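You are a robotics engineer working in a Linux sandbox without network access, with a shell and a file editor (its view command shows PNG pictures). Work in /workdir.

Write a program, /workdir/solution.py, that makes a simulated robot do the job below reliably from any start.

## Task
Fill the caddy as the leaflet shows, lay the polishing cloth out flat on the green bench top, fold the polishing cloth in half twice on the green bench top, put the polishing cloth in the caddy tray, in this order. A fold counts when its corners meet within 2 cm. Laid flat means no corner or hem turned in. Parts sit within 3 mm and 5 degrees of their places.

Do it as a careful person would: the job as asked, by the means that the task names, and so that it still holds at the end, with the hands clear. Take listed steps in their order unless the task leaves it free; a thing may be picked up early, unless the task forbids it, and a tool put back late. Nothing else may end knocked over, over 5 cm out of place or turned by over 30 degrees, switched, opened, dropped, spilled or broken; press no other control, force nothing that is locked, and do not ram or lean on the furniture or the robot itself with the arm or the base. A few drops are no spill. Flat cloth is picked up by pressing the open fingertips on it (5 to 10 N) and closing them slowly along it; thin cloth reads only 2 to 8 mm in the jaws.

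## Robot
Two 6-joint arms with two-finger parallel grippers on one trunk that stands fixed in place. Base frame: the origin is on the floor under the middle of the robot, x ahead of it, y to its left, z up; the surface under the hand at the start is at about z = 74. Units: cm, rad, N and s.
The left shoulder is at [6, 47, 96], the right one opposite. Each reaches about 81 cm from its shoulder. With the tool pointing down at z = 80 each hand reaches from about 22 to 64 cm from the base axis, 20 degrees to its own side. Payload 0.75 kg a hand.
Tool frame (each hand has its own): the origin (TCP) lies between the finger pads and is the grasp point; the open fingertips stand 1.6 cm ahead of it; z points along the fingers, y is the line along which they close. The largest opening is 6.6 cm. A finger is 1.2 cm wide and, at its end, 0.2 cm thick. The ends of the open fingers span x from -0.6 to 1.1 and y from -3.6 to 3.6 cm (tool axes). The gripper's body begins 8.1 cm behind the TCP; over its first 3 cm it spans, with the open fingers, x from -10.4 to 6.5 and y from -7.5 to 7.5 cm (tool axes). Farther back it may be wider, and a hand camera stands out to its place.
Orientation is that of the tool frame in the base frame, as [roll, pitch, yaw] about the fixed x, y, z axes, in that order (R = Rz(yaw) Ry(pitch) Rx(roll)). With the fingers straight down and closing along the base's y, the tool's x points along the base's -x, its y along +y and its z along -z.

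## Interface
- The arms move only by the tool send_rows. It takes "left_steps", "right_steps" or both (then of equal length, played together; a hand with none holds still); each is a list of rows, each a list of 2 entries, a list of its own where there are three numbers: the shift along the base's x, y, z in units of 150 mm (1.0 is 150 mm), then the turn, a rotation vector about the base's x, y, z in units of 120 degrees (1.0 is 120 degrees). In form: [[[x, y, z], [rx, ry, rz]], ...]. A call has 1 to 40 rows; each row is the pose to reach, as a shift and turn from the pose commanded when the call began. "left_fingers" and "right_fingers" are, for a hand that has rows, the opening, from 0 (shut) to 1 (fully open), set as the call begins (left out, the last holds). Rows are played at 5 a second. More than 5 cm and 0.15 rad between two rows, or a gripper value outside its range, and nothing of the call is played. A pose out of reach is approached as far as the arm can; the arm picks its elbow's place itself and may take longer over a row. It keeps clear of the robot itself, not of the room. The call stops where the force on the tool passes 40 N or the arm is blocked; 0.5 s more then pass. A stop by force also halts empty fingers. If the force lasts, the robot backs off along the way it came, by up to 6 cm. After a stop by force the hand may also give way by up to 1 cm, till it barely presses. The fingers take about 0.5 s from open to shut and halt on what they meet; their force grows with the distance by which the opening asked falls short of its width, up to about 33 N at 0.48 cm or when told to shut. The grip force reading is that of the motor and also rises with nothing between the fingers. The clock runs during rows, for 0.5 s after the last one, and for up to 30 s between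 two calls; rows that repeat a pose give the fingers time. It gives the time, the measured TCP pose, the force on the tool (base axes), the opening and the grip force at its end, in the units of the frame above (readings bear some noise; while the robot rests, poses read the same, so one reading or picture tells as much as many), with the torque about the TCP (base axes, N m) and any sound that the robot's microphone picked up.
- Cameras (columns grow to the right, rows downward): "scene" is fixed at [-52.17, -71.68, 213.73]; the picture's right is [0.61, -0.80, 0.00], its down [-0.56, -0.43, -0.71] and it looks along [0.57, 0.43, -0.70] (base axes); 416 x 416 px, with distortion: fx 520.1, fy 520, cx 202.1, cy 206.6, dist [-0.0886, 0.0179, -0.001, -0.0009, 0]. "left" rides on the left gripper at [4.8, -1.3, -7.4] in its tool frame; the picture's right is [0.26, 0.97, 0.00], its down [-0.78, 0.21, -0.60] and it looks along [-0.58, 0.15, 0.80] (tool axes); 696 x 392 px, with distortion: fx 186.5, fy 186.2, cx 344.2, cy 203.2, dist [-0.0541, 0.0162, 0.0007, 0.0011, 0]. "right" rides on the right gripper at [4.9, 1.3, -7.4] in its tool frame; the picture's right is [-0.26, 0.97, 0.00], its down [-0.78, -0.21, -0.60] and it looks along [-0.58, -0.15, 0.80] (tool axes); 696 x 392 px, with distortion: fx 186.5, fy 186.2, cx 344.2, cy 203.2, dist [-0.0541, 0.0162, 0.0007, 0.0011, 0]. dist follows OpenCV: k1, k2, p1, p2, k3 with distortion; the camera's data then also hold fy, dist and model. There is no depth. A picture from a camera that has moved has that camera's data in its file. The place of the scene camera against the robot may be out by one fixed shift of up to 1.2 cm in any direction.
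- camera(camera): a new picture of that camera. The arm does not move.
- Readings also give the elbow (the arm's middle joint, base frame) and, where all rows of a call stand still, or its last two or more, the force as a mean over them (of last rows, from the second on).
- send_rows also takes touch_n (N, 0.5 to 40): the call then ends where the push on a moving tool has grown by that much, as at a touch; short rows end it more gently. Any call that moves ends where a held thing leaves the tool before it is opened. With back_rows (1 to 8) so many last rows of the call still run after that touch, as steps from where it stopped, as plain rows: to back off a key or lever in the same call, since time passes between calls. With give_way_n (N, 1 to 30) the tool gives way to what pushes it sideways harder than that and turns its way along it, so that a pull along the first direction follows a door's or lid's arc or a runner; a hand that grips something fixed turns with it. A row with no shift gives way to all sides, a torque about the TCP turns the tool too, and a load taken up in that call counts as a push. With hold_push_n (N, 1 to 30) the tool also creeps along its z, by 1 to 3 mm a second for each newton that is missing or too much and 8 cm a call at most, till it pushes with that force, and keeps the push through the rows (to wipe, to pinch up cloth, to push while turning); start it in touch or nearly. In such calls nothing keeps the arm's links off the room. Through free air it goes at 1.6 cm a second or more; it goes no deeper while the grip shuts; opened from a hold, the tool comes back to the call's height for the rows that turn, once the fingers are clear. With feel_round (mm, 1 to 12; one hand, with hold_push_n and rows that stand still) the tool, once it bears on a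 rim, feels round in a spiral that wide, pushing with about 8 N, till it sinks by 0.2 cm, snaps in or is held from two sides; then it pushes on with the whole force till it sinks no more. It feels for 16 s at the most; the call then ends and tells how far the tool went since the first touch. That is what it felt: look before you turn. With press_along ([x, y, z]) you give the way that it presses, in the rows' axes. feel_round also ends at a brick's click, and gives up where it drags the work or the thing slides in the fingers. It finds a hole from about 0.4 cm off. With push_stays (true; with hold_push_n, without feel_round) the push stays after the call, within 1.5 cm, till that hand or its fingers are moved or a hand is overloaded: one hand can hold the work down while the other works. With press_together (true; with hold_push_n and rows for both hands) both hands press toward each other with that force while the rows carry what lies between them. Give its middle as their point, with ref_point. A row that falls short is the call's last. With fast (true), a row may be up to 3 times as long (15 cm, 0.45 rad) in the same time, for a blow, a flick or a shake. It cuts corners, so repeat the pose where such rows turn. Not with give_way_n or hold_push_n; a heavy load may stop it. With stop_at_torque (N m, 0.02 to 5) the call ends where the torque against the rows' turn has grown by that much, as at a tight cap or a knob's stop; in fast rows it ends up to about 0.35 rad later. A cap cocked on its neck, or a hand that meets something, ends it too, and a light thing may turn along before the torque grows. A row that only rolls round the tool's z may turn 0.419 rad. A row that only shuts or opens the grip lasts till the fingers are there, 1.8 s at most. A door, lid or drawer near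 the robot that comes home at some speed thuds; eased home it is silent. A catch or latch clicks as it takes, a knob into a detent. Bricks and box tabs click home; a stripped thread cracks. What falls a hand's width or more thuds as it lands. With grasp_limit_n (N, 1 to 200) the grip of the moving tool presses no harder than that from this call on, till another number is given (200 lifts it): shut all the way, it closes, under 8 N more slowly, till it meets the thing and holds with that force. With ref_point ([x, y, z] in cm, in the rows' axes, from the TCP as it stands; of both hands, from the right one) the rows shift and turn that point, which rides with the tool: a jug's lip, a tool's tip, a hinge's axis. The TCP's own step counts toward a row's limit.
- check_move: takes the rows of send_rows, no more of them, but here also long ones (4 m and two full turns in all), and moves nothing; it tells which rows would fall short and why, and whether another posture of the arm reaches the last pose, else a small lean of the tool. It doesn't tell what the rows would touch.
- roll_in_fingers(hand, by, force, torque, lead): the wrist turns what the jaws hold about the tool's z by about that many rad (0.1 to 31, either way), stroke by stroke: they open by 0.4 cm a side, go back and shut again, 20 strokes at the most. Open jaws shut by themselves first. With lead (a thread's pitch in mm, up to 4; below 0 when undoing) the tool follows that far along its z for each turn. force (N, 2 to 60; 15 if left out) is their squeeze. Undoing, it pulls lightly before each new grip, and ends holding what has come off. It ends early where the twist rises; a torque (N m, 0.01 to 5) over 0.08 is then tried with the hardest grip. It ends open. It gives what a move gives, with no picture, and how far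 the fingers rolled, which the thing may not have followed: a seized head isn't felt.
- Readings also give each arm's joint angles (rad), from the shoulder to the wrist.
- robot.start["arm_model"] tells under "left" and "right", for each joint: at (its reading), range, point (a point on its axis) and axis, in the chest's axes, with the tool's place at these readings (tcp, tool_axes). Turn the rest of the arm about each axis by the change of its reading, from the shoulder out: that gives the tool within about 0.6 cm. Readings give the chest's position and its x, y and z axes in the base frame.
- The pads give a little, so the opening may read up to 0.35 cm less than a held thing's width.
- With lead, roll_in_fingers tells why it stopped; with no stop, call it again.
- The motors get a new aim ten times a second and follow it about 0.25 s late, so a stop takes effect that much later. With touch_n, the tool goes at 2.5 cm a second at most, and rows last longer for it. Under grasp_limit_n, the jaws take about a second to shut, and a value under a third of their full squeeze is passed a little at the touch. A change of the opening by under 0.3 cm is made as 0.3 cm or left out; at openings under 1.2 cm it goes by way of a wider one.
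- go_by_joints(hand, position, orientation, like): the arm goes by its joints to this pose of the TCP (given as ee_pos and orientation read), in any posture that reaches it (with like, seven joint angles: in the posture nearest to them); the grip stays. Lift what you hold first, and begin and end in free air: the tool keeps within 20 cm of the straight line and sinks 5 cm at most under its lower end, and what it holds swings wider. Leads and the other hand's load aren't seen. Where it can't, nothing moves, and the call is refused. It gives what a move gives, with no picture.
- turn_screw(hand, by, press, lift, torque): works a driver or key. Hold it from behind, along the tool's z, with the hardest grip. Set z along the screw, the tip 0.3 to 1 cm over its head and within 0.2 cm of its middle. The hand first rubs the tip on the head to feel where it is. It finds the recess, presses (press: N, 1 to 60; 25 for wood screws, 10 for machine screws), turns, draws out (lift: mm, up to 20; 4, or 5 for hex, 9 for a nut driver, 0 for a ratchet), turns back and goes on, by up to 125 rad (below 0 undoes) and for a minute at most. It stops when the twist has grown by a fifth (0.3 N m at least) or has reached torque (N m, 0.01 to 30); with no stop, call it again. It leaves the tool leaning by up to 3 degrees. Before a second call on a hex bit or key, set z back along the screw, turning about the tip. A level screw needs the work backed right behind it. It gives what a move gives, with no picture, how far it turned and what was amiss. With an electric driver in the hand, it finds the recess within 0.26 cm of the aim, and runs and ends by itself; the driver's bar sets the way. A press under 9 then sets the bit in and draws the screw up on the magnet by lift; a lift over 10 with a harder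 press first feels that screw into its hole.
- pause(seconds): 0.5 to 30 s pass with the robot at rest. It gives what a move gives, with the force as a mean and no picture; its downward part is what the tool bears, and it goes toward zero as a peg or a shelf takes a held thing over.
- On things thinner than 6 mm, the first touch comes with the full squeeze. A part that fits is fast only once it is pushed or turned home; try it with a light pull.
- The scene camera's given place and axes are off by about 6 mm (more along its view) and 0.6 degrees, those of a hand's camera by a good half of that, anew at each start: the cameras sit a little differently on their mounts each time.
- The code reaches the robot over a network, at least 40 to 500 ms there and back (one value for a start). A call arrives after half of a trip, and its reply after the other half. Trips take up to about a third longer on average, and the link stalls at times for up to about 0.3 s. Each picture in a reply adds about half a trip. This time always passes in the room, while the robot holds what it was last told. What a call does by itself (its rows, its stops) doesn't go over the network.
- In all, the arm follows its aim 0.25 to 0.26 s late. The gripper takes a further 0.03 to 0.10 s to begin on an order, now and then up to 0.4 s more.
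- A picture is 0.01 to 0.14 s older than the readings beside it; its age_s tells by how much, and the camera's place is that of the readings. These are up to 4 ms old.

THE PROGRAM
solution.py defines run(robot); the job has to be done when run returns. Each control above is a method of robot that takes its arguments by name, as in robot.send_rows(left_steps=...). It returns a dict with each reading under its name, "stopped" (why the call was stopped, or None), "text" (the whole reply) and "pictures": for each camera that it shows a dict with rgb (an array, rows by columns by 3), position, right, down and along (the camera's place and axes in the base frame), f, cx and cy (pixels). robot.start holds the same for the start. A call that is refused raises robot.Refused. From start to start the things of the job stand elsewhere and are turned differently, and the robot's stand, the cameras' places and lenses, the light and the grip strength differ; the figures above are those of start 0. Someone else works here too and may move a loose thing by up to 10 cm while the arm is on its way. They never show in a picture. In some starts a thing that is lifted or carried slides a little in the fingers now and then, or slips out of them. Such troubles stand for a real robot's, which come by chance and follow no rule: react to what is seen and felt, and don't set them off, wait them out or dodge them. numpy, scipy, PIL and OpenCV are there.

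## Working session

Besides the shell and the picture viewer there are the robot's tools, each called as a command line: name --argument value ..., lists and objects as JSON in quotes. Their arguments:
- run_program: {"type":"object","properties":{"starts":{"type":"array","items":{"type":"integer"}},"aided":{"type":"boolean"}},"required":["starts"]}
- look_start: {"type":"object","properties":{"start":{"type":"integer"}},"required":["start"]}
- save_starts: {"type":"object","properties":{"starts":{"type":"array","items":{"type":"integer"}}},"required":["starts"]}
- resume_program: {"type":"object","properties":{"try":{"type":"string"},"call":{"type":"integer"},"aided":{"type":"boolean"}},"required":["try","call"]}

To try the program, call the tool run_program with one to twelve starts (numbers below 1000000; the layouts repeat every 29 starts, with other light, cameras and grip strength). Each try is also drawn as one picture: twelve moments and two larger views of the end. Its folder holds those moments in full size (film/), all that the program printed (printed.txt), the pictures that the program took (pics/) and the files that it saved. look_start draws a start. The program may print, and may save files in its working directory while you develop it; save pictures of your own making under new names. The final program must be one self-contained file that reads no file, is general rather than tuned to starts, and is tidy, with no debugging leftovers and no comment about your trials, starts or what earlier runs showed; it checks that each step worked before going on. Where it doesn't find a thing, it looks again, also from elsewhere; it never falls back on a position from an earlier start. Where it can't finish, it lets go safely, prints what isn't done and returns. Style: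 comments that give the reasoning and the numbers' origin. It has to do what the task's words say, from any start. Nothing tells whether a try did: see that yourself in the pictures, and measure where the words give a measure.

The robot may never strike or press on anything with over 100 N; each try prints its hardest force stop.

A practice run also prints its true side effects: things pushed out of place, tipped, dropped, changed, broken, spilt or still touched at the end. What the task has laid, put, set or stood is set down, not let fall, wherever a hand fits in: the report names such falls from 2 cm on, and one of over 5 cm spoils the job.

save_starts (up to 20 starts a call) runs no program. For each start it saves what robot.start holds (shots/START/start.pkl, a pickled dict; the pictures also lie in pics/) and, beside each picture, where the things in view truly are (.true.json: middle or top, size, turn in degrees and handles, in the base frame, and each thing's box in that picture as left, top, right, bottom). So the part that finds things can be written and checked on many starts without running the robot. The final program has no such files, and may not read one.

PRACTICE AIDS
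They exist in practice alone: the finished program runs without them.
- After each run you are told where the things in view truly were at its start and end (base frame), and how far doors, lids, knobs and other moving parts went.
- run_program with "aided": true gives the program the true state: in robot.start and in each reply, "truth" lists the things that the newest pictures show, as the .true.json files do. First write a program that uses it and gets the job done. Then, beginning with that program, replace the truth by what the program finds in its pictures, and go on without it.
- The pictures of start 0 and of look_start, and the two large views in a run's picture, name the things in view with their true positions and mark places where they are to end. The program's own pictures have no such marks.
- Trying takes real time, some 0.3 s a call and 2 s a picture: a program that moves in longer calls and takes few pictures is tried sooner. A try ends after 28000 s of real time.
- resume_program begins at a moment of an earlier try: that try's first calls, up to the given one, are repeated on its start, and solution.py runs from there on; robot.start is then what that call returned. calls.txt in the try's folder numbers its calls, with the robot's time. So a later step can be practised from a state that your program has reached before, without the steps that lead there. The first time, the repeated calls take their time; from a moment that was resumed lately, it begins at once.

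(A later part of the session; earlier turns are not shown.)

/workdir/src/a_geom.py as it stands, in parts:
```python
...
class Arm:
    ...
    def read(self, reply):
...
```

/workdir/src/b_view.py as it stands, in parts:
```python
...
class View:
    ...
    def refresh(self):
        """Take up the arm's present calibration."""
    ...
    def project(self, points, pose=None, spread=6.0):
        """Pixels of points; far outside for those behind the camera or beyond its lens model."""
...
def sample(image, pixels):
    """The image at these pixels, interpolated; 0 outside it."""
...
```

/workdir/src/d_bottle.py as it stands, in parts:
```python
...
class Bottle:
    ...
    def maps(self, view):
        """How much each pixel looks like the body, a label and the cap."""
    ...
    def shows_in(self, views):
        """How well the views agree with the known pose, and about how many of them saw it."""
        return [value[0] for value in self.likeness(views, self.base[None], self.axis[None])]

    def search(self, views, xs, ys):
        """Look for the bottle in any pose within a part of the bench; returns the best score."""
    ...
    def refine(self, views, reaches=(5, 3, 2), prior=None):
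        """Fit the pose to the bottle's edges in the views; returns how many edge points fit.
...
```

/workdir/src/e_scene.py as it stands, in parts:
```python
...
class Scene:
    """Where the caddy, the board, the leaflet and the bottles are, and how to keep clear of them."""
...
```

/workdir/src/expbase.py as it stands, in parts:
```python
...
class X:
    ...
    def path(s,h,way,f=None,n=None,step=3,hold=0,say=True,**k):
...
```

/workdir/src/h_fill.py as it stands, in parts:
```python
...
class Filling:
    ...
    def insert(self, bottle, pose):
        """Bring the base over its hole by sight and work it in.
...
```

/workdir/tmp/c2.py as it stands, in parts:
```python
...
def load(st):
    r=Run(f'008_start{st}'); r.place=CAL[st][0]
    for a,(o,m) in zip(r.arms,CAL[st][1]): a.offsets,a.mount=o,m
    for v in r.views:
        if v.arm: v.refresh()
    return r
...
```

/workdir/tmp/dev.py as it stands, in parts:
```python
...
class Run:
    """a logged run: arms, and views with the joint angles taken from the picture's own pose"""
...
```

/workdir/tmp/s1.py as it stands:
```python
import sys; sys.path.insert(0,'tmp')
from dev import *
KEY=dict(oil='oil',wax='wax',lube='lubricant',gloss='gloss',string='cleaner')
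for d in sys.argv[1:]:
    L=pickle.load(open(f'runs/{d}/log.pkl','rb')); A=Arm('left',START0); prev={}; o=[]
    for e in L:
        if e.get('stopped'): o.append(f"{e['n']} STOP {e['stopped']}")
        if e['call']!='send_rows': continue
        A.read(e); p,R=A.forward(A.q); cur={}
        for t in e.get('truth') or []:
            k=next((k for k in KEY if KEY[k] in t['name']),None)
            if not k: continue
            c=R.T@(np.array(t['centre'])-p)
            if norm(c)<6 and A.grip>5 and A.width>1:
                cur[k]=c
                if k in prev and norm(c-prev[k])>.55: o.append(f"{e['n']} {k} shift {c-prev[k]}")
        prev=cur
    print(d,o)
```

```bash
cd /workdir; head -1 runs/011_start90/log.txt; for s in 90 110 91 95 114; do echo == $s; grep -E "PLAN|TROUBLE|acq|sits|moved" runs/011_start$s/log.txt | cut -c1-150; done
```

```text
/workdir/runs/011_start90
== 90
acq 77.5 [44.52, 19.08, -0.01] ['string', 'gloss', 'lube', 'wax', 'oil']
PLAN ['lube', 'hole', 0.16, 0.08, [6.8, 0.44, 0.0]] 77.5
PLAN ['gloss', 'stand', 0.01, 0.0, [7.8, -0.44, 0.0]] 130.1
PLAN ['wax', 'stand', 0.23, 0.36, [4.8, 0.87, 0.02]] 157.3
PLAN ['wax', 'hole', 0.3, 0.42, [4.8, 0.31, 0.0]] 198.9
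TROUBLE something was moved
 sits lube [0.24, 3.27] [-0.09, -0.01, -0.06] [0.02, -0.0, 1.0]
PLAN ['wax', 'hole', 0.12, 0.35, [4.8, 0.31, 0.0]] 263.1
PLAN ['oil', 'hole', 0.09, 0.6, [6.4, 0.31, 0.0]] 312.7
PLAN ['string', 'lay', 2.56, 0.53, [1.3, -2.01, 0.89]] 349.2
PLAN ['string', 'stand', 0.54, 0.2, [6.0, 1.22, 0.86]] 384.3
PLAN ['string', 'hole', 0.16, 0.05, [6.0, 0.44, 0.0]] 416.9
TROUBLE something was moved
 sits lube [0.37, 3.18] [-0.07, 0.03, 0.02] [0.01, 0.0, 1.0]
 sits wax [0.21, 2.35] [-0.04, 0.02, -0.04] [-0.01, 0.02, 1.0]
 sits oil [0.54, 2.15] [0.04, -0.0, 0.02] [-0.01, -0.0, 1.0]
PLAN ['string', 'stand', 0.91, 0.19, [4.82, 1.05, 0.91]] 474.7
PLAN ['string', 'hole', 0.16, 0.04, [6.0, 0.44, 0.0]] 513.1
PLAN ['gloss', 'stand', 1.84, 0.51, [7.8, 1.48, 1.03]] 552.8
PLAN ['gloss', 'hole', 0.14, 0.63, [7.8, 0.31, 0.0]] 582.6
PLAN None 624.0
 sits string [0.32, 0.79] [-0.05, -0.08, -0.18] [0.05, -0.02, 1.0]
 sits gloss [0.49, 0.92] [-0.07, -0.13, 0.04] [0.0, 0.01, 1.0]
 sits lube [0.43, 1.26] [-0.06, -0.04, -0.08] [0.02, -0.01, 1.0]
 sits wax [0.35, 1.11] [-0.05, -0.03, -0.15] [0.02, 0.01, 1.0]
 sits oil [0.58, 1.32] [0.02, -0.07, 0.0] [-0.0, -0.0, 1.0]
== 110
acq 71.2 [44.3, 19.18, 0.01] ['string', 'gloss', 'lube', 'wax', 'oil']
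PLAN ['string', 'hole', 0.15, 0.12, [6.0, 0.58, 0.0]] 71.2
PLAN ['gloss', 'hole', 0.1, 0.18, [7.8, 0.31, 0.0]] 112.1
PLAN ['lube', 'hole', 0.24, 0.91, [6.8, 0.31, 0.0]] 146.8
PLAN ['oil', 'hole', 0.16, 0.12, [6.4, 0.44, 0.0]] 180.2
PLAN ['wax', 'lay', 0.18, 0.25, [4.8, -2.01, 0.12]] 220.1
PLAN ['wax', 'stand', 0.3, 0.19, [4.8, 1.05, 0.11]] 247.6
PLAN ['wax', 'hole', 0.13, 1.4, [4.8, 0.31, 0.0]] 279.0
TROUBLE the caddy was moved
 sits string [0.47, 1.82] [-0.04, 0.02, -0.01] [0.01, -0.01, 1.0]
 sits gloss [0.41, 2.37] [-0.05, -0.08, 0.01] [0.0, 0.0, 1.0]
 sits lube [0.04, 2.55] [-0.05, -0.06, -0.07] [0.02, 0.0, 1.0]
 sits oil [0.31, 2.19] [-0.0, -0.09, -0.02] [0.01, -0.0, 1.0]
PLAN ['wax', 'hole', 0.1, 1.39, [4.8, 0.31, 0.0]] 381.7
TROUBLE the caddy was moved
 sits string [0.45, 1.7] [-0.04, 0.05, -0.03] [0.01, -0.01, 1.0]
 sits gloss [0.32, 2.39] [-0.08, -0.06, 0.08] [0.0, 0.0, 1.0]
 sits oil [0.32, 2.16] [-0.02, -0.1, -0.01] [0.01, -0.0, 1.0]
PLAN ['wax', 'hole', 0.1, 1.39, [4.8, 0.31, 0.0]] 486.2
TROUBLE the caddy was moved
    raise Trouble("the caddy was moved")
<run_path>.Trouble: the caddy was moved
    Filling(w).run(); w.park(w.left); say('done',robot.t); print('done',robot.t,NTROUBLE[0])
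    say("TROUBLE", trouble); abort_check()
    if NTROUBLE[0]>=NTROUBLE[1]: raise Abort('too many troubles')
== 91
acq 80.4 [43.89, 24.22, 0.0] ['string', 'gloss', 'lube', 'wax', 'oil']
PLAN ['string', 'hole', 0.14, 0.09, [6.0, 0.44, 0.0]] 80.4
PLAN ['gloss', 'hole', 0.09, 0.19, [7.8, 0.31, 0.0]] 127.5
PLAN ['lube', 'hole', 0.45, 1.35, [6.8, 0.58, 0.0]] 167.4
PLAN ['wax', 'hole', 0.16, 0.36, [4.8, 0.31, 0.0]] 205.1
PLAN ['oil', 'hole', 0.16, 0.72, [6.4, 0.44, 0.0]] 244.8
PLAN None 285.4
 sits string [0.59, 0.68] [-0.01, 0.02, -0.61] [0.09, -0.03, 1.0]
 sits gloss [0.48, 0.93] [-0.0, -0.01, -0.07] [0.01, -0.01, 1.0]
 sits lube [0.4, 1.28] [0.01, -0.05, -0.13] [0.04, -0.01, 1.0]
 sits wax [0.37, 1.11] [-0.04, -0.02, -0.2] [0.03, 0.02, 1.0]
 sits oil [0.6, 1.34] [0.01, 0.03, -0.1] [0.02, 0.01, 1.0]
 sits gloss [0.47, 2.7] [-0.04, -0.04, 0.03] [0.0, 0.0, 1.0]
 sits lube [0.28, 2.76] [0.15, -0.06, -0.01] [-0.01, -0.0, 1.0]
 sits wax [0.18, 2.62] [0.01, -0.01, -0.11] [-0.02, 0.02, 1.0]
 sits oil [0.55, 2.19] [-0.08, 0.01, 0.01] [0.01, 0.01, 1.0]
PLAN ['string', 'hole', 0.28, 0.95, [6.0, 0.31, 0.0]] 344.0
TROUBLE the left hand was stopped on its way: out of reach
    Filling(w).run(); w.park(w.left); say('done',robot.t); print('done',robot.t,NTROUBLE[0])
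== 95
acq 120.1 [44.05, 19.63, 0.01] ['string', 'gloss', 'lube', 'wax']
PLAN ['string', 'stand', 0.26, 0.01, [6.0, -0.87, 0.0]] 120.1
PLAN ['string', 'hole', 0.16, 0.06, [6.0, 0.44, 0.0]] 157.8
PLAN ['gloss', 'hole', 0.14, 0.18, [7.8, 0.31, 0.0]] 206.1
PLAN ['lube', 'hole', 0.13, 0.91, [6.8, 0.31, 0.0]] 251.3
PLAN ['wax', 'hole', 0.16, 0.28, [4.8, 0.31, 0.0]] 289.8
PLAN None 332.8
 sits string [0.46, 2.13] [0.03, 0.07, 0.04] [-0.01, 0.0, 1.0]
 sits gloss [0.48, 2.68] [0.02, 0.02, 0.06] [0.0, 0.0, 1.0]
 sits lube [0.28, 2.74] [-0.01, -0.14, 0.0] [0.01, 0.0, 1.0]
 sits wax [0.05, 2.62] [0.01, -0.07, -0.12] [0.01, -0.01, 1.0]
PLAN None 415.4
 sits string [0.48, 1.95] [-0.04, 0.1, -0.04] [0.0, -0.0, 1.0]
 sits gloss [0.55, 2.49] [0.08, -0.02, 0.0] [-0.0, 0.01, 1.0]
 sits lube [0.26, 2.49] [-0.01, -0.08, -0.08] [0.01, -0.0, 1.0]
PLAN None 502.7
 sits string [0.47, 1.94] [-0.05, 0.13, -0.03] [0.0, -0.01, 1.0]
 sits gloss [0.51, 2.55] [0.04, 0.01, -0.0] [0.0, 0.0, 1.0]
 sits lube [0.3, 2.56] [0.05, -0.1, -0.04] [0.0, 0.0, 1.0]
    Filling(w).run(); w.park(w.left); say('done',robot.t); print('done',robot.t,NTROUBLE[0])
== 114
acq 102.9 [44.85, 14.08, -0.0] ['string', 'gloss', 'lube', 'wax', 'oil']
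PLAN ['string', 'hole', 0.12, 0.01, [6.0, 0.44, 0.0]] 102.9
PLAN ['gloss', 'stand', 0.4, 0.17, [7.8, 0.87, 0.41]] 143.1
PLAN ['gloss', 'hole', 0.14, 0.21, [7.8, 0.44, 0.0]] 179.0
TROUBLE the bottle has slipped out
 sits string [0.52, 2.91] [0.03, -0.05, -0.08] [0.01, -0.01, 1.0]
PLAN ['gloss', 'stand', 0.83, 0.19, [6.18, 1.05, 0.45]] 250.2
PLAN ['gloss', 'hole', 0.14, 0.22, [7.8, 0.44, 0.0]] 287.4
PLAN ['wax', 'stand', 0.16, 0.18, [4.8, 0.87, 0.02]] 329.0
PLAN ['wax', 'hole', 0.12, 0.0, [4.8, 0.31, 0.0]] 359.6
PLAN ['oil', 'hole', 0.07, 0.61, [6.4, 0.31, 0.0]] 397.1
PLAN ['lube', 'lay', 3.19, 0.23, [1.3, -1.22, 1.24]] 429.5
PLAN ['lube', 'stand', 0.61, 0.2, [6.8, 1.22, 1.08]] 460.8
PLAN ['lube', 'hole', 0.11, 0.91, [6.8, 0.31, 0.0]] 495.1
PLAN None 529.7
 sits string [0.53, 0.76] [-0.05, -0.1, -0.16] [0.05, -0.03, 1.0]
 sits gloss [0.48, 0.93] [-0.04, -0.1, -0.02] [0.0, -0.0, 1.0]
 sits lube [0.42, 1.25] [-0.1, -0.06, -0.12] [0.02, -0.02, 1.0]
 sits wax [0.35, 1.08] [-0.01, -0.03, -0.18] [0.03, -0.03, 1.0]
 sits oil [0.45, 1.31] [0.03, -0.11, -0.09] [0.01, -0.0, 1.0]
```

```bash
cd /workdir && grep -B3 "TROUBLE" runs/011_start90/log.txt | cut -c1-170; echo; grep -B8 "TROUBLE the bottle" runs/011_start114/log.txt | cut -c1-170; echo; grep -B7 -m1 "TROUBLE" runs/011_start110/log.txt | cut -c1-170; echo; for s in 90 108 103 110 105 114 91 95; do echo $s $(grep count runs/011_start$s/log.txt | awk '{printf "%s ", $2}'); done; python3 - <<'E'
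import re,glob,ast
for f in sorted(glob.glob('/workdir/runs/011_*/log.txt')):
    L=open(f).read().split('\n'); o=[]
    for i,l in enumerate(L):
        if l.startswith('  way'):
            at=[ast.literal_eval(re.search(r'\[.*?\]',x).group()) for x in L[i+1:i+6] if x.startswith('   at')]
            o.append(f"{l.split()[1][0]}:{at[3][2]:.1f}/{at[4][2] if len(at)>4 else 0:.1f}")
    print(f[-14:-8],*o)
E
```

```text
 set [0.0, 0.07, 0.17]
PLAN ['wax', 'hole', 0.3, 0.42, [4.8, 0.31, 0.0]] 198.9
 hover 83 -0.09 [0.07, 0.51, 0.0] err [-0.14, 0.58, -0.4] tilt 25/0.0
TROUBLE something was moved
--
 set [-0.14, 0.1, -0.43]
PLAN ['string', 'hole', 0.16, 0.05, [6.0, 0.44, 0.0]] 416.9
 hover 180 -0.08 [2.23, -0.28, -0.0] err [-1.61, -0.36, 3.3] tilt 90/0.0
TROUBLE something was moved

 hover 66 0.62 [-0.18, -0.16, -0.02] err [-0.45, 0.07, -0.02] tilt 90/90.0
 shut 3.06 33.1 [0.02, 0.04, -0.03]
   slide [0.0, 0.2, 0.12] 0.45 0.45
 held 77 [-0.05, 0.05, 0.07] [-0.0, -0.0, 0.0] err [-0.13, -0.11, 0.09] tilt 0/0.1
 set [-0.08, 0.04, 0.11]
PLAN ['gloss', 'hole', 0.14, 0.21, [7.8, 0.44, 0.0]] 179.0
 hover 84 0.28 [0.0, 0.11, 0.01] err [-0.08, -0.05, 0.01] tilt 0/0.0
 shut 3.06 33.3 [-0.1, 0.05, -0.01]
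TROUBLE the bottle has slipped out

PLAN ['wax', 'hole', 0.13, 1.4, [4.8, 0.31, 0.0]] 279.0
 hover 145 0.5 [0.06, -0.1, -0.02] err [0.18, 0.14, -0.02] tilt 0/0.1
 shut 3.52 33.1 [-0.03, -0.1, -0.09]
   slide [0.0, 0.0, -0.0] 0.44 0.44
 held 154 [0.01, -0.03, 0.0] [0.0, 0.0, -0.0] err [0.08, 0.06, 0.06] tilt 0/0.6
  count 21
  count 21
TROUBLE the caddy was moved

90 110 119 128 86 138 95 65 30 73 84 80 107 81 42 35
108 105 83 44 50 36
103 94 69 71 59 46
110 119 66 67 40 21 21 78 68 51 86 72 22 22 89 80 59 98 83 22 21
105 112 65 69 59 39
114 54 135 130 94 145 117 50 76 33 43
91 119 60 48 59 45 71 62 54 83 77
95 110 66 70 62 84 74 47 99 74 93 84 56 107 81 95 84 56 108 83
art103 1:-1.5/-2.6 1:-1.4/-2.6 1:-1.2/-2.7 1:-1.4/-2.5 1:-1.2/-2.6
art105 1:-1.5/-2.7 1:-1.8/-2.7 1:-1.2/-2.7 1:-1.4/-2.6 1:-1.3/-2.6
art108 1:-1.6/-2.7 1:-1.7/-2.6 1:-1.3/-2.7 1:-1.6/-2.7 1:-1.7/-2.6
art110 1:-1.4/-2.6 1:-1.5/-2.6 1:-1.6/-2.6 1:-1.1/-2.6
art114 -:-1.7/-2.6 1:-1.3/-2.5 1:-0.9/-2.5 1:-1.3/-2.6 1:-1.5/-2.6
tart90 1:-1.3/-2.6 1:-1.2/-2.7 1:-1.2/-2.5 1:-1.7/-2.4 1:-1.8/-2.4
tart91 1:-1.4/-2.7 1:-1.6/-2.6 1:-1.6/-2.5 1:-1.4/-2.7 1:-1.4/-2.6
tart95 1:-1.5/-2.7 1:-1.6/-2.6 1:-1.4/-2.6 1:-1.5/-2.6
```

```bash
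cd /workdir && cat tmp/dev.py; cat tmp/grid.py | head -20; ls runs/011_start95/pics | head -50 | tr '\n' ' '; grep -h "slide" runs/011_*/log.txt | awk '{print $2,$3,$4,$5,$6}' | grep -v "\[-\?0\.[01], -\?0\.[02], -\?0\.\(0\|12\)\]" | head -30
```

```text
import sys,pickle,json,glob,os,time
import numpy as np, cv2
from PIL import Image
np.set_printoptions(suppress=True,precision=2,linewidth=220)
for _f in sorted(glob.glob('/workdir/src/[a-z]_*.py')): exec(compile(open(_f).read(),_f,'exec'))
D=np.radians
def say(*a): print(*a)
def loadpic(f):
    d=json.load(open(f[:-4]+'.json')); d['rgb']=np.array(Image.open(f).convert('RGB')); return d
def show(ims,cols,f='/workdir/tmp/v.png'):
    ims=[np.clip(i,0,255).astype(np.uint8) for i in ims]
    H=max(i.shape[0] for i in ims); W=max(i.shape[1] for i in ims); rows=(len(ims)+cols-1)//cols
    G=np.zeros((rows*H,cols*W,3),np.uint8)
    for k,i in enumerate(ims):
        if i.ndim==2: i=np.dstack([i]*3)
        G[k//cols*H:k//cols*H+i.shape[0],k%cols*W:k%cols*W+i.shape[1]]=i
    Image.fromarray(G).save(f)
START0=pickle.load(open('/workdir/shots/0/start.pkl','rb'))
class Run:
    """a logged run: arms, and views with the joint angles taken from the picture's own pose"""
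    def __init__(s,d,from_pic=True):
        d=d if '/' in d else '/workdir/runs/'+d
        s.log=pickle.load(open(d+'/log.pkl','rb')); s.arms=[Arm(n,START0) for n in('left','right')]
        for a in s.arms: a.eye=(np.array([4.865,-1.295*a.side,-7.39]),a.eye[1])
        s.views=[]; F={c:[f for f in sorted(glob.glob(d+f'/pics/*_{c}.png')) if not os.path.basename(f).startswith('000_')] for c in('left','right','scene')}; last=None; s.truth={}
        s.first={c:loadpic(d+f'/pics/000_{c}.png') for c in F if os.path.exists(d+f'/pics/000_{c}.png')}
        for e in s.log:
            for t in e.get('truth') or []: s.truth[t['name']]=t
            if e['call']!='camera':
                if 'left_ee_pos' in e: last=e
                continue
            c=e['args']['camera']
            if not F[c]: continue
            f=F[c].pop(0); pic=loadpic(f); a={'left':s.arms[0],'right':s.arms[1]}.get(c)
            if a and last:
                a.read(last)
                if from_pic:
                    p,R=given_pose(pic); R=R@a.eye[1].T; a.q=a.inverse((p-R@a.eye[0],R),a.q)
            v=View(pic,a); v.name=c; v.file=f; v.n=e['n']; v.truth=dict(s.truth); s.views.append(v)
    def T(s,k): return next(t for n,t in s.truth.items() if k in n and 'goal' not in n)
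#!/usr/bin/env python3
"""grid.py out cols scale files... : tile pictures with their names"""
import sys, cv2, numpy as np, os
out,cols,sc=sys.argv[1],int(sys.argv[2]),float(sys.argv[3])
ims=[]
for f in sys.argv[4:]:
    crop=None
    if '@' in f: f,c=f.split('@'); crop=[int(v) for v in c.split(',')]
    im=cv2.imread(f)
    if crop: im=im[crop[1]:crop[3],crop[0]:crop[2]]
    im=cv2.resize(im,None,fx=sc,fy=sc,interpolation=cv2.INTER_CUBIC if sc>1 else cv2.INTER_AREA)
    cv2.putText(im,os.path.basename(f)[:-4],(3,14),0,0.5,(0,255,255),1); ims.append(im)
H=max(i.shape[0] for i in ims); W=max(i.shape[1] for i in ims)
rows=(len(ims)+cols-1)//cols
G=np.zeros((rows*H,cols*W,3),np.uint8)
for k,i in enumerate(ims): G[k//cols*H:k//cols*H+i.shape[0],k%cols*W:k%cols*W+i.shape[1]]=i
cv2.imwrite(out,G)
000_left.json 000_left.png 000_right.json 000_right.png 000_scene.json 000_scene.png 004_left.json 004_left.png 006_left.json 006_left.png 009_left.json 009_left.png 012_left.json 012_left.png 015_left.json 015_left.png 017_left.json 017_left.png 020_left.json 020_left.png 022_left.json 022_left.png 025_left.json 025_left.png 027_left.json 027_left.png 031_right.json 031_right.png 034_right.json 034_right.png 038_right.json 038_right.png 043_left.json 043_left.png 045_left.json 045_left.png 048_left.json 048_left.png 050_left.json 050_left.png 053_left.json 053_left.png 056_left.json 056_left.png 058_left.json 058_left.png 061_left.json 061_left.png 073_left.json 073_left.png [0.1, 0.0, -0.24] 0.68 0.66
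[0.1, -0.2, -0.24] 0.67 0.64
[-2.2, -0.2, -0.0] 0.52 0.1
[0.2, 0.0, -0.12] 0.39 0.39
[-1.0, 0.0, -0.12] 0.62 0.2
[0.2, 0.0, -0.0] 0.07 0.07
[-0.1, 0.0, -0.24] 0.58 0.55
```

```bash
cd /workdir && grep -B8 -A1 "TROUBLE" runs/011_start90/log.txt | cut -c1-170; grep -A3 -B3 -E "slide \[-(2.2|1.0)|0.07 0.07" runs/011_*/log.txt | cut -c10-170; ls runs/011_start90/pics/*.png | sed 's/.*\///' | tr '\n' ' '
```

```text
PLAN ['wax', 'stand', 0.23, 0.36, [4.8, 0.87, 0.02]] 157.3
 hover 65 0.39 [-0.04, 0.03, -0.02] err [-0.15, -0.05, 0.11] tilt 90/90.1
 shut 3.55 33.2 [0.03, -0.05, 0.0]
   slide [0.1, 0.2, -0.12] 0.46 0.45
 held 74 [0.02, -0.0, -0.03] [0.0, -0.0, -0.0] err [0.23, -0.1, 0.03] tilt 2/0.4
 set [0.0, 0.07, 0.17]
PLAN ['wax', 'hole', 0.3, 0.42, [4.8, 0.31, 0.0]] 198.9
 hover 83 -0.09 [0.07, 0.51, 0.0] err [-0.14, 0.58, -0.4] tilt 25/0.0
TROUBLE something was moved
  count 119
--
PLAN ['string', 'stand', 0.54, 0.2, [6.0, 1.22, 0.86]] 384.3
 hover 165 0.44 [-0.03, 0.01, -0.02] err [-0.07, 0.05, -0.02] tilt 90/90.1
 shut 2.25 33.0 [-0.06, -0.18, -0.08]
   slide [0.2, 0.0, -0.0] 0.07 0.07
 held 174 [0.12, 0.04, -0.32] [-0.0, -0.0, 0.0] err [-0.34, -3.11, -0.7] tilt 80/0.0
 set [-0.14, 0.1, -0.43]
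PLAN ['string', 'hole', 0.16, 0.05, [6.0, 0.44, 0.0]] 416.9
 hover 180 -0.08 [2.23, -0.28, -0.0] err [-1.61, -0.36, 3.3] tilt 90/0.0
TROUBLE something was moved
  count 73
start114/log.txt-PLAN ['gloss', 'hole', 0.14, 0.22, [7.8, 0.44, 0.0]] 287.4
start114/log.txt- hover 137 0.31 [0.01, 0.08, 0.0] err [-0.01, -0.13, 0.0] tilt 0/0.0
start114/log.txt- shut 3.08 32.8 [0.04, 0.21, 0.03]
start114/log.txt:   slide [-2.2, -0.2, -0.0] 0.52 0.1
start114/log.txt- held 148 [1.15, -0.08, 1.81] [-0.02, 0.01, 0.01] err [-0.09, 0.09, 0.14] tilt 2/1.2
start114/log.txt-  count 50
start114/log.txt-  mouth [-0.02, 0.04, 0.05] base-mouth [-0.4, 0.16, 0.1]

start90/log.txt-PLAN ['oil', 'hole', 0.09, 0.6, [6.4, 0.31, 0.0]] 312.7
start90/log.txt- hover 128 0.61 [-0.05, 0.02, -0.01] err [-0.08, 0.02, 0.07] tilt 0/0.1
start90/log.txt- shut 2.66 33.2 [0.12, 0.03, -0.04]
start90/log.txt:   slide [-1.0, 0.0, -0.12] 0.62 0.2
start90/log.txt- held 137 [0.27, 0.02, 0.95] [0.02, -0.0, -0.01] err [-0.08, -0.1, 0.13] tilt 0/1.2
start90/log.txt-  count 30
start90/log.txt-  mouth [-0.08, -0.08, 0.03] base-mouth [0.13, 0.04, 1.65]

start90/log.txt-PLAN ['string', 'stand', 0.54, 0.2, [6.0, 1.22, 0.86]] 384.3
start90/log.txt- hover 165 0.44 [-0.03, 0.01, -0.02] err [-0.07, 0.05, -0.02] tilt 90/90.1
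start90/log.txt- shut 2.25 33.0 [-0.06, -0.18, -0.08]
start90/log.txt:   slide [0.2, 0.0, -0.0] 0.07 0.07
start90/log.txt- held 174 [0.12, 0.04, -0.32] [-0.0, -0.0, 0.0] err [-0.34, -3.11, -0.7] tilt 80/0.0
start90/log.txt- set [-0.14, 0.1, -0.43]
start90/log.txt-PLAN ['string', 'hole', 0.16, 0.05, [6.0, 0.44, 0.0]] 416.9
000_left.png 000_right.png 000_scene.png 004_left.png 006_left.png 009_left.png 012_left.png 015_left.png 017_left.png 020_left.png 022_left.png 025_left.png 027_left.png 031_right.png 034_right.png 037_right.png 042_left.png 054_left.png 067_left.png 076_left.png 084_left.png 094_left.png 105_left.png 109_left.png 110_scene.png 112_left.png 114_left.png 117_left.png 119_left.png 121_left.png 124_left.png 126_left.png 128_left.png 130_left.png 134_left.png 144_left.png 155_left.png 165_left.png 176_left.png 187_left.png 196_left.png 205_left.png 212_left.png 216_left.png 217_scene.png 219_left.png 221_left.png 223_left.png 226_left.png 228_left.png 230_left.png 232_left.png 234_left.png 236_left.png 239_left.png 248_left.png 256_left.png 267_left.png 278_left.png 288_left.png 294_left.png 305_left.png 315_left.png 317_left.png 
```

```bash
cd /workdir && P=runs/011_start90/pics; python3 tmp/grid.py tmp/v.png 3 0.75 $P/084_left.png $P/094_left.png $P/105_left.png $P/196_left.png $P/205_left.png $P/212_left.png; grep -n "" runs/011_start90/calls.txt | sed -n '195,213p' | cut -c1-150
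```

```text
195:195 457.6 s camera
196:196 461.7 s send_rows
197:197 462.0 s camera
198:198 464.5 s send_rows
199:199 464.8 s camera
200:200 472.1 s send_rows
201:201 472.4 s camera
202:202 474.7 s send_rows
203:203 475.0 s camera
204:204 485.8 s send_rows
205:205 486.0 s camera
206:206 487.4 s send_rows
207:207 488.6 s send_rows
208:208 490.6 s send_rows
209:209 492.2 s send_rows
210:210 493.4 s send_rows
211:211 495.0 s send_rows
212:212 502.9 s send_rows
213:213 504.1 s send_rows
```

View /workdir/tmp/v.png

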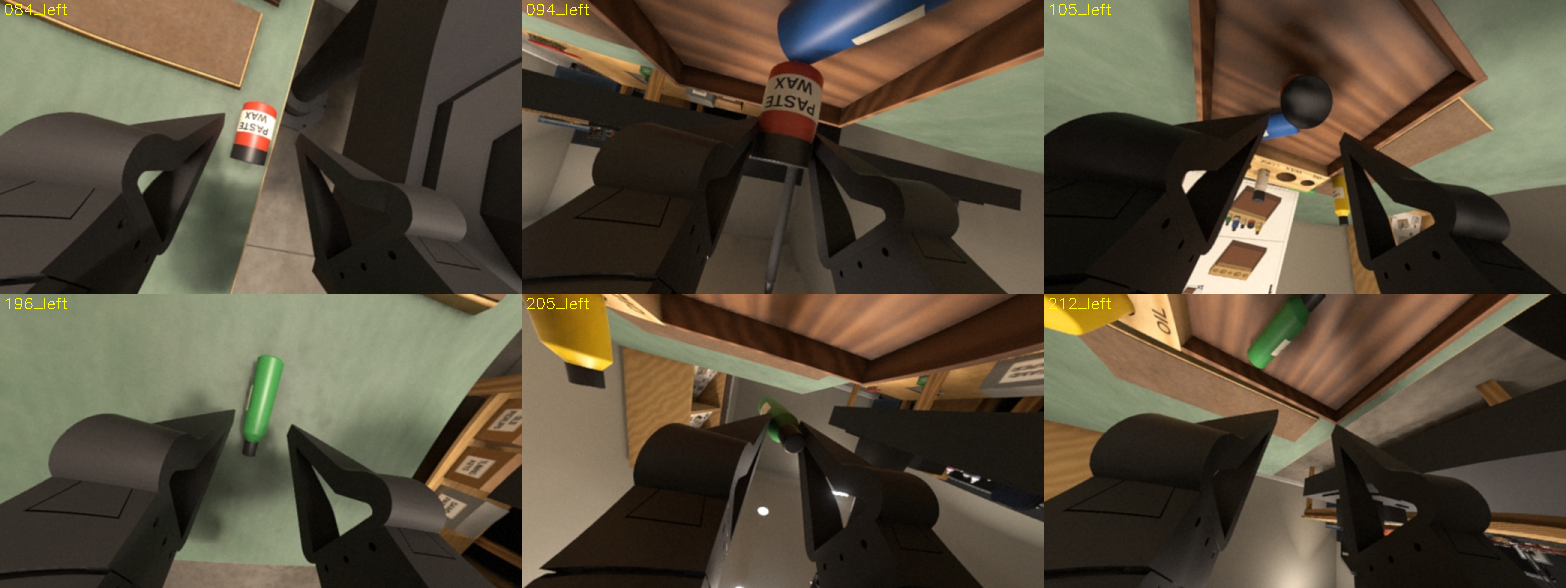

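```bash
cd /workdir && grep -A7 -m1 "PLAN \['gloss', 'stand'" runs/011_start90/log.txt | cut -c1-150; grep -h "slide" runs/011_*/log.txt | awk '{print $5}' | sort -n | tr '\n' ' '; python3 - <<'E'
import pickle
L=pickle.load(open('/workdir/runs/011_start90/log.pkl','rb'))
for d in L[52:76]:
    t=[t for t in d.get('truth') or [] if 'gloss' in t['name'] and 'goal' not in t['name']]
    print(d['n'],d['call'],d.get('time_s'),d.get('left_ee_pos'),d.get('left_gripper_width'),(t[0]['centre'],t[0]['tilt']) if t else '')
E
P=runs/011_start95/pics; python3 tmp/grid.py tmp/v.png 3 0.75 $P/004_left.png $P/015_left.png $P/020_left.png $P/022_left.png $P/025_left.png $P/027_left.png
```

```text
PLAN ['gloss', 'stand', 0.01, 0.0, [7.8, -0.44, 0.0]] 130.1
 hover 51 0.4 [0.04, -0.0, -0.0] err [-0.02, -0.01, 0.04] tilt 0/0.1
 shut 3.04 33.3 [-0.09, 0.1, -0.09]
   slide [0.2, 0.0, -0.12] 0.39 0.39
 held 59 [0.02, 0.09, 0.01] [0.0, -0.0, 0.0] err [0.11, 0.01, 0.16] tilt 1/0.6
 set [-0.1, 0.08, 0.13]
PLAN ['wax', 'stand', 0.23, 0.36, [4.8, 0.87, 0.02]] 157.3
 hover 65 0.39 [-0.04, 0.03, -0.02] err [-0.15, -0.05, 0.11] tilt 90/90.1
0.07 0.23 0.25 0.3 0.31 0.32 0.37 0.39 0.39 0.39 0.39 0.4 0.41 0.41 0.42 0.42 0.42 0.43 0.44 0.44 0.44 0.44 0.45 0.45 0.45 0.46 0.46 0.46 0.46 0.46 0.47 0.48 0.48 0.48 0.49 0.5 0.5 0.51 0.51 0.51 0.52 0.53 0.53 0.53 0.53 0.53 0.53 0.54 0.54 0.54 0.55 0.55 0.56 0.56 0.56 0.57 0.58 0.58 0.58 0.58 0.59 0.61 0.61 0.62 0.62 0.65 0.65 0.67 0.67 0.68 0.7 0.72 53 send_rows 139.2 [38.62, 41.92, 90.18] 5.01 ([38.8, 42.2, 80.7], 0)
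54 send_rows 141.6 [38.74, 42.02, 83.2] 5.01 ([38.8, 42.2, 80.7], 0)
55 send_rows 143.2 [38.72, 42.07, 83.14] 3.04 ([38.8, 42.3, 80.7], 1)
56 send_rows 144.4 [38.72, 42.08, 83.14] 3.04 ([38.8, 42.3, 80.7], 1)
57 send_rows 145.9 [38.9, 42.1, 86.66] 3.04 ([39.0, 42.4, 84.2], 0)
58 send_rows 149.2 [37.95, 17.22, 85.7] 3.04 ([38.1, 17.0, 83.1], 1)
59 camera None None None ([38.1, 17.0, 83.1], 1)
60 send_rows 151.7 [38.06, 17.33, 83.36] 3.04 ([38.2, 17.1, 80.8], 0)
61 send_rows 153.5 [37.93, 17.26, 82.67] 3.04 ([38.1, 17.1, 80.1], 0)
62 send_rows 155.3 [37.9, 17.27, 82.13] 4.95 ([38.0, 17.1, 80.1], 0)
63 send_rows 157.3 [38.17, 17.05, 88.93] 4.95 ([38.0, 17.1, 80.1], 0)
64 send_rows 166.7 [28.9, 49.45, 82.43] 5.55 ([38.0, 17.1, 80.1], 0)
65 camera None None None ([38.0, 17.1, 80.1], 0)
66 send_rows 168.4 [28.94, 49.76, 82.36] 5.55 ([38.0, 17.1, 80.1], 0)
67 send_rows 170.5 [28.89, 49.78, 76.5] 5.55 ([38.0, 17.1, 80.1], 0)
68 send_rows 172.1 [28.93, 49.81, 76.47] 3.55 ([38.0, 17.1, 80.1], 0)
69 send_rows 173.2 [28.94, 49.82, 76.47] 3.55 ([38.0, 17.1, 80.1], 0)
70 send_rows 174.8 [29.05, 49.89, 80.25] 3.55 ([38.0, 17.1, 80.1], 0)
71 send_rows 183.8 [32.34, 29.29, 102.22] 3.55 ([38.0, 17.1, 80.1], 0)
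72 send_rows 187.6 [38.59, 17.36, 83.41] 3.52 ([43.9, 14.9, 76.2], 90)
73 send_rows 188.8 [38.69, 17.15, 83.39] 3.52 ([43.9, 14.8, 76.2], 90)
74 camera None None None ([43.9, 14.8, 76.2], 90)
75 send_rows 191.2 [38.62, 17.02, 80.33] 3.55 ([46.2, 14.6, 76.2], 90)
76 send_rows 192.4 [38.57, 17.38, 80.54] 3.55 ([46.2, 14.6, 76.2], 90)
```

View /workdir/tmp/v.png

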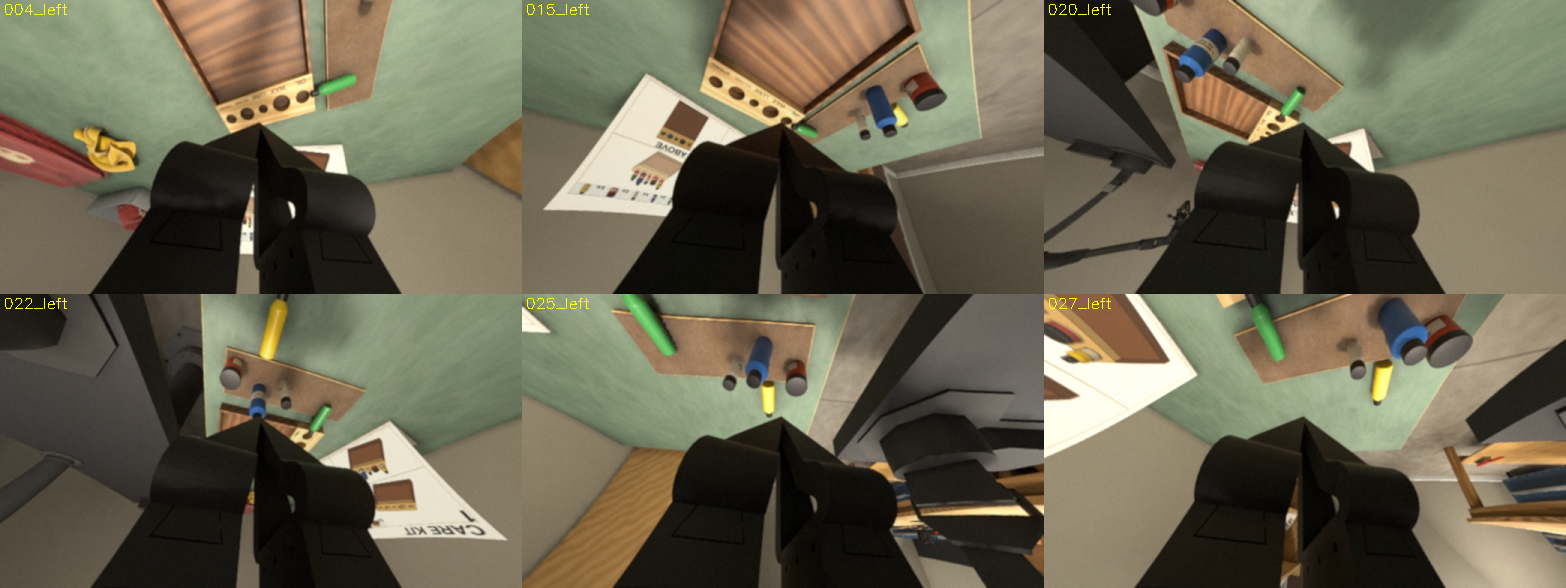

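```bash
cd /workdir && cat > tmp/k1.py <<'E'
import sys; sys.path.insert(0,'tmp')
from dev import *
def loadrun(d):
    r=Run(d,from_pic=False); cal=pickle.load(open(f'/workdir/runs/{d}/cal.pkl','rb'))
    for a,(o,m) in zip(r.arms,cal[0]): a.offsets,a.mount=o,m
    for c,a in zip(('left','right'),r.arms):
        pass
    S=Scene(r.arms,cal[1]); S.board,S.leaflet,S.front=cal[2:]
    for v in r.views:
        if v.arm: v.refresh()
    return r,S
if __name__=='__main__':
    r,S=loadrun('011_start95'); V=[v for v in r.views if v.name=='left'][:10]
    b=S.bottles[4]
    for v in V:
        u=v.project(np.array([[37.1,47,75.8],[37.1,50,75.8]]))
        if sample(v.free,u).min()>.5: print(v.n,u.round().tolist(),sample(v.hue,u),sample(v.sat,u),sample(v.val,u),sample(v.rgb,u)[0],sample(b.maps(v),u)[:,0])
    print(b.search(V,np.arange(20,80,.9),S.caddy[1]+np.arange(-16,45,.9)),b.at(4.75),b.axis,b.shows_in(V))
    b.base,b.axis=np.array([37.1,44,75.4]),np.array([0,1.,0]); print(b.refine(V),b.at(4.75),b.shows_in(V),[b.shows_in([v]) for v in V])
E
python3 tmp/k1.py
```

```text
7 [[542.0, 239.0], [545.0, 253.0]] [124.35  58.42] [0.12 0.59] [120.59 249.34] [105.55 112.37  99.26] [0.  0.6]
11 [[494.0, 153.0], [500.0, 161.0]] [218.7  115.37] [0.46 0.17] [ 87.98 184.98] [45.48 59.07 81.94] [0. 0.]
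17 [[364.0, 66.0], [373.0, 38.0]] [48.64 46.83] [0.8  0.84] [226.27 176.68] [230.94 191.62  41.69] [1. 1.]
19 [[326.0, 134.0], [326.0, 147.0]] [61.69 61.65] [0.48 0.48] [252.7  253.12] [253.08 251.84 124.09] [0. 0.]
21 [[448.0, 112.0], [444.0, 129.0]] [61.74 61.89] [0.57 0.57] [253.2  254.11] [254.62 254.12 104.75] [0.39 0.41]
0.13874445182468081 [36.5  49.25 75.54] [-0.04  1.   -0.04] [np.float64(-0.061255548175319204), np.float64(3.2879562579509067)]
98 [36.5  49.26 75.51] [np.float64(-0.07081874370489269), np.float64(3.327797506260537)] [[np.float64(0.0), np.float64(0.0)], [np.float64(0.0), np.float64(0.0)], [np.float64(-0.1536054626061455), np.float64(0.5668644346599236)], [np.float64(0.0), np.float64(0.0)], [np.float64(-0.3199004534944913), np.float64(0.4310983233199081)], [np.float64(0.0), np.float64(0.0)], [np.float64(0.0), np.float64(0.0)], [np.float64(0.40279527387196523), np.float64(0.9237817939336017)], [np.float64(-0.1889780453928455), np.float64(0.6213843390758272)], [np.float64(-0.20449236700310133), np.float64(0.7846686152712761)]]
```

```bash
cd /workdir && python3 - <<'E'
import pickle
L=pickle.load(open('/workdir/runs/011_start91/log.pkl','rb'))
for d in L[-8:]:
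    print(d['n'],d['call'],d.get('time_s'),d.get('left_ee_pos'),d.get('left_joint angles'),d.get('stopped'),len(d['args'].get('left_steps',[])),[l for l in d.get('text','').split('\n') if 'reach' in l])
E
python3 tmp/s1.py runs/011_* 2>&1 | tail; grep -c "out of reach" runs/011_*/log.txt
```

```text
157 send_rows 358.6 [55.1, 15.18, 86.87] [0.476, 0.799, 0.0, 1.005, 0.319, 1.176, -1.22] None 2 []
158 send_rows 360.8 [54.96, 15.21, 81.23] [0.473, 0.867, 0.0, 1.073, 0.353, 1.051, -1.272] None 7 []
159 send_rows 362.1 [54.91, 15.28, 80.65] [0.476, 0.876, 0.0, 1.075, 0.342, 1.042, -1.258] None 2 []
160 send_rows 363.4 [54.99, 15.14, 80.85] [0.476, 0.876, 0.0, 1.07, 0.346, 1.044, -1.269] None 2 []
161 send_rows 365.1 [55.01, 15.1, 80.96] [0.476, 0.874, 0.0, 1.068, 0.346, 1.047, -1.269] None 3 []
162 send_rows 366.3 [55.01, 15.11, 81.04] [0.476, 0.874, 0.0, 1.066, 0.346, 1.049, -1.269] None 2 []
163 send_rows 367.9 [55.01, 15.08, 84.11] [0.476, 0.833, 0.0, 1.038, 0.332, 1.117, -1.239] None 4 []
164 send_rows 372.9 [55.17, 14.72, 88.25] [0.644, 1.155, 0.0, 0.239, -0.188, 1.778, 1.014] None 29 ['left hand out of reach, approached as far as the arm can: row 20 (row 20: the arm is stretched; short by 0.3 cm and 0.052 rad)']
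Traceback (most recent call last):
  File "/workdir/tmp/s1.py", line 5, in <module>
    L=pickle.load(open(f'runs/{d}/log.pkl','rb')); A=Arm('left',START0); prev={}; o=[]
                  ~~~~^^^^^^^^^^^^^^^^^^^^^^^^^^
FileNotFoundError: [Errno 2] No such file or directory: 'runs/runs/011_start103/log.pkl'
runs/011_start103/log.txt:0
runs/011_start105/log.txt:0
runs/011_start108/log.txt:0
runs/011_start110/log.txt:0
runs/011_start114/log.txt:0
runs/011_start90/log.txt:0
runs/011_start91/log.txt:2
runs/011_start95/log.txt:0
```

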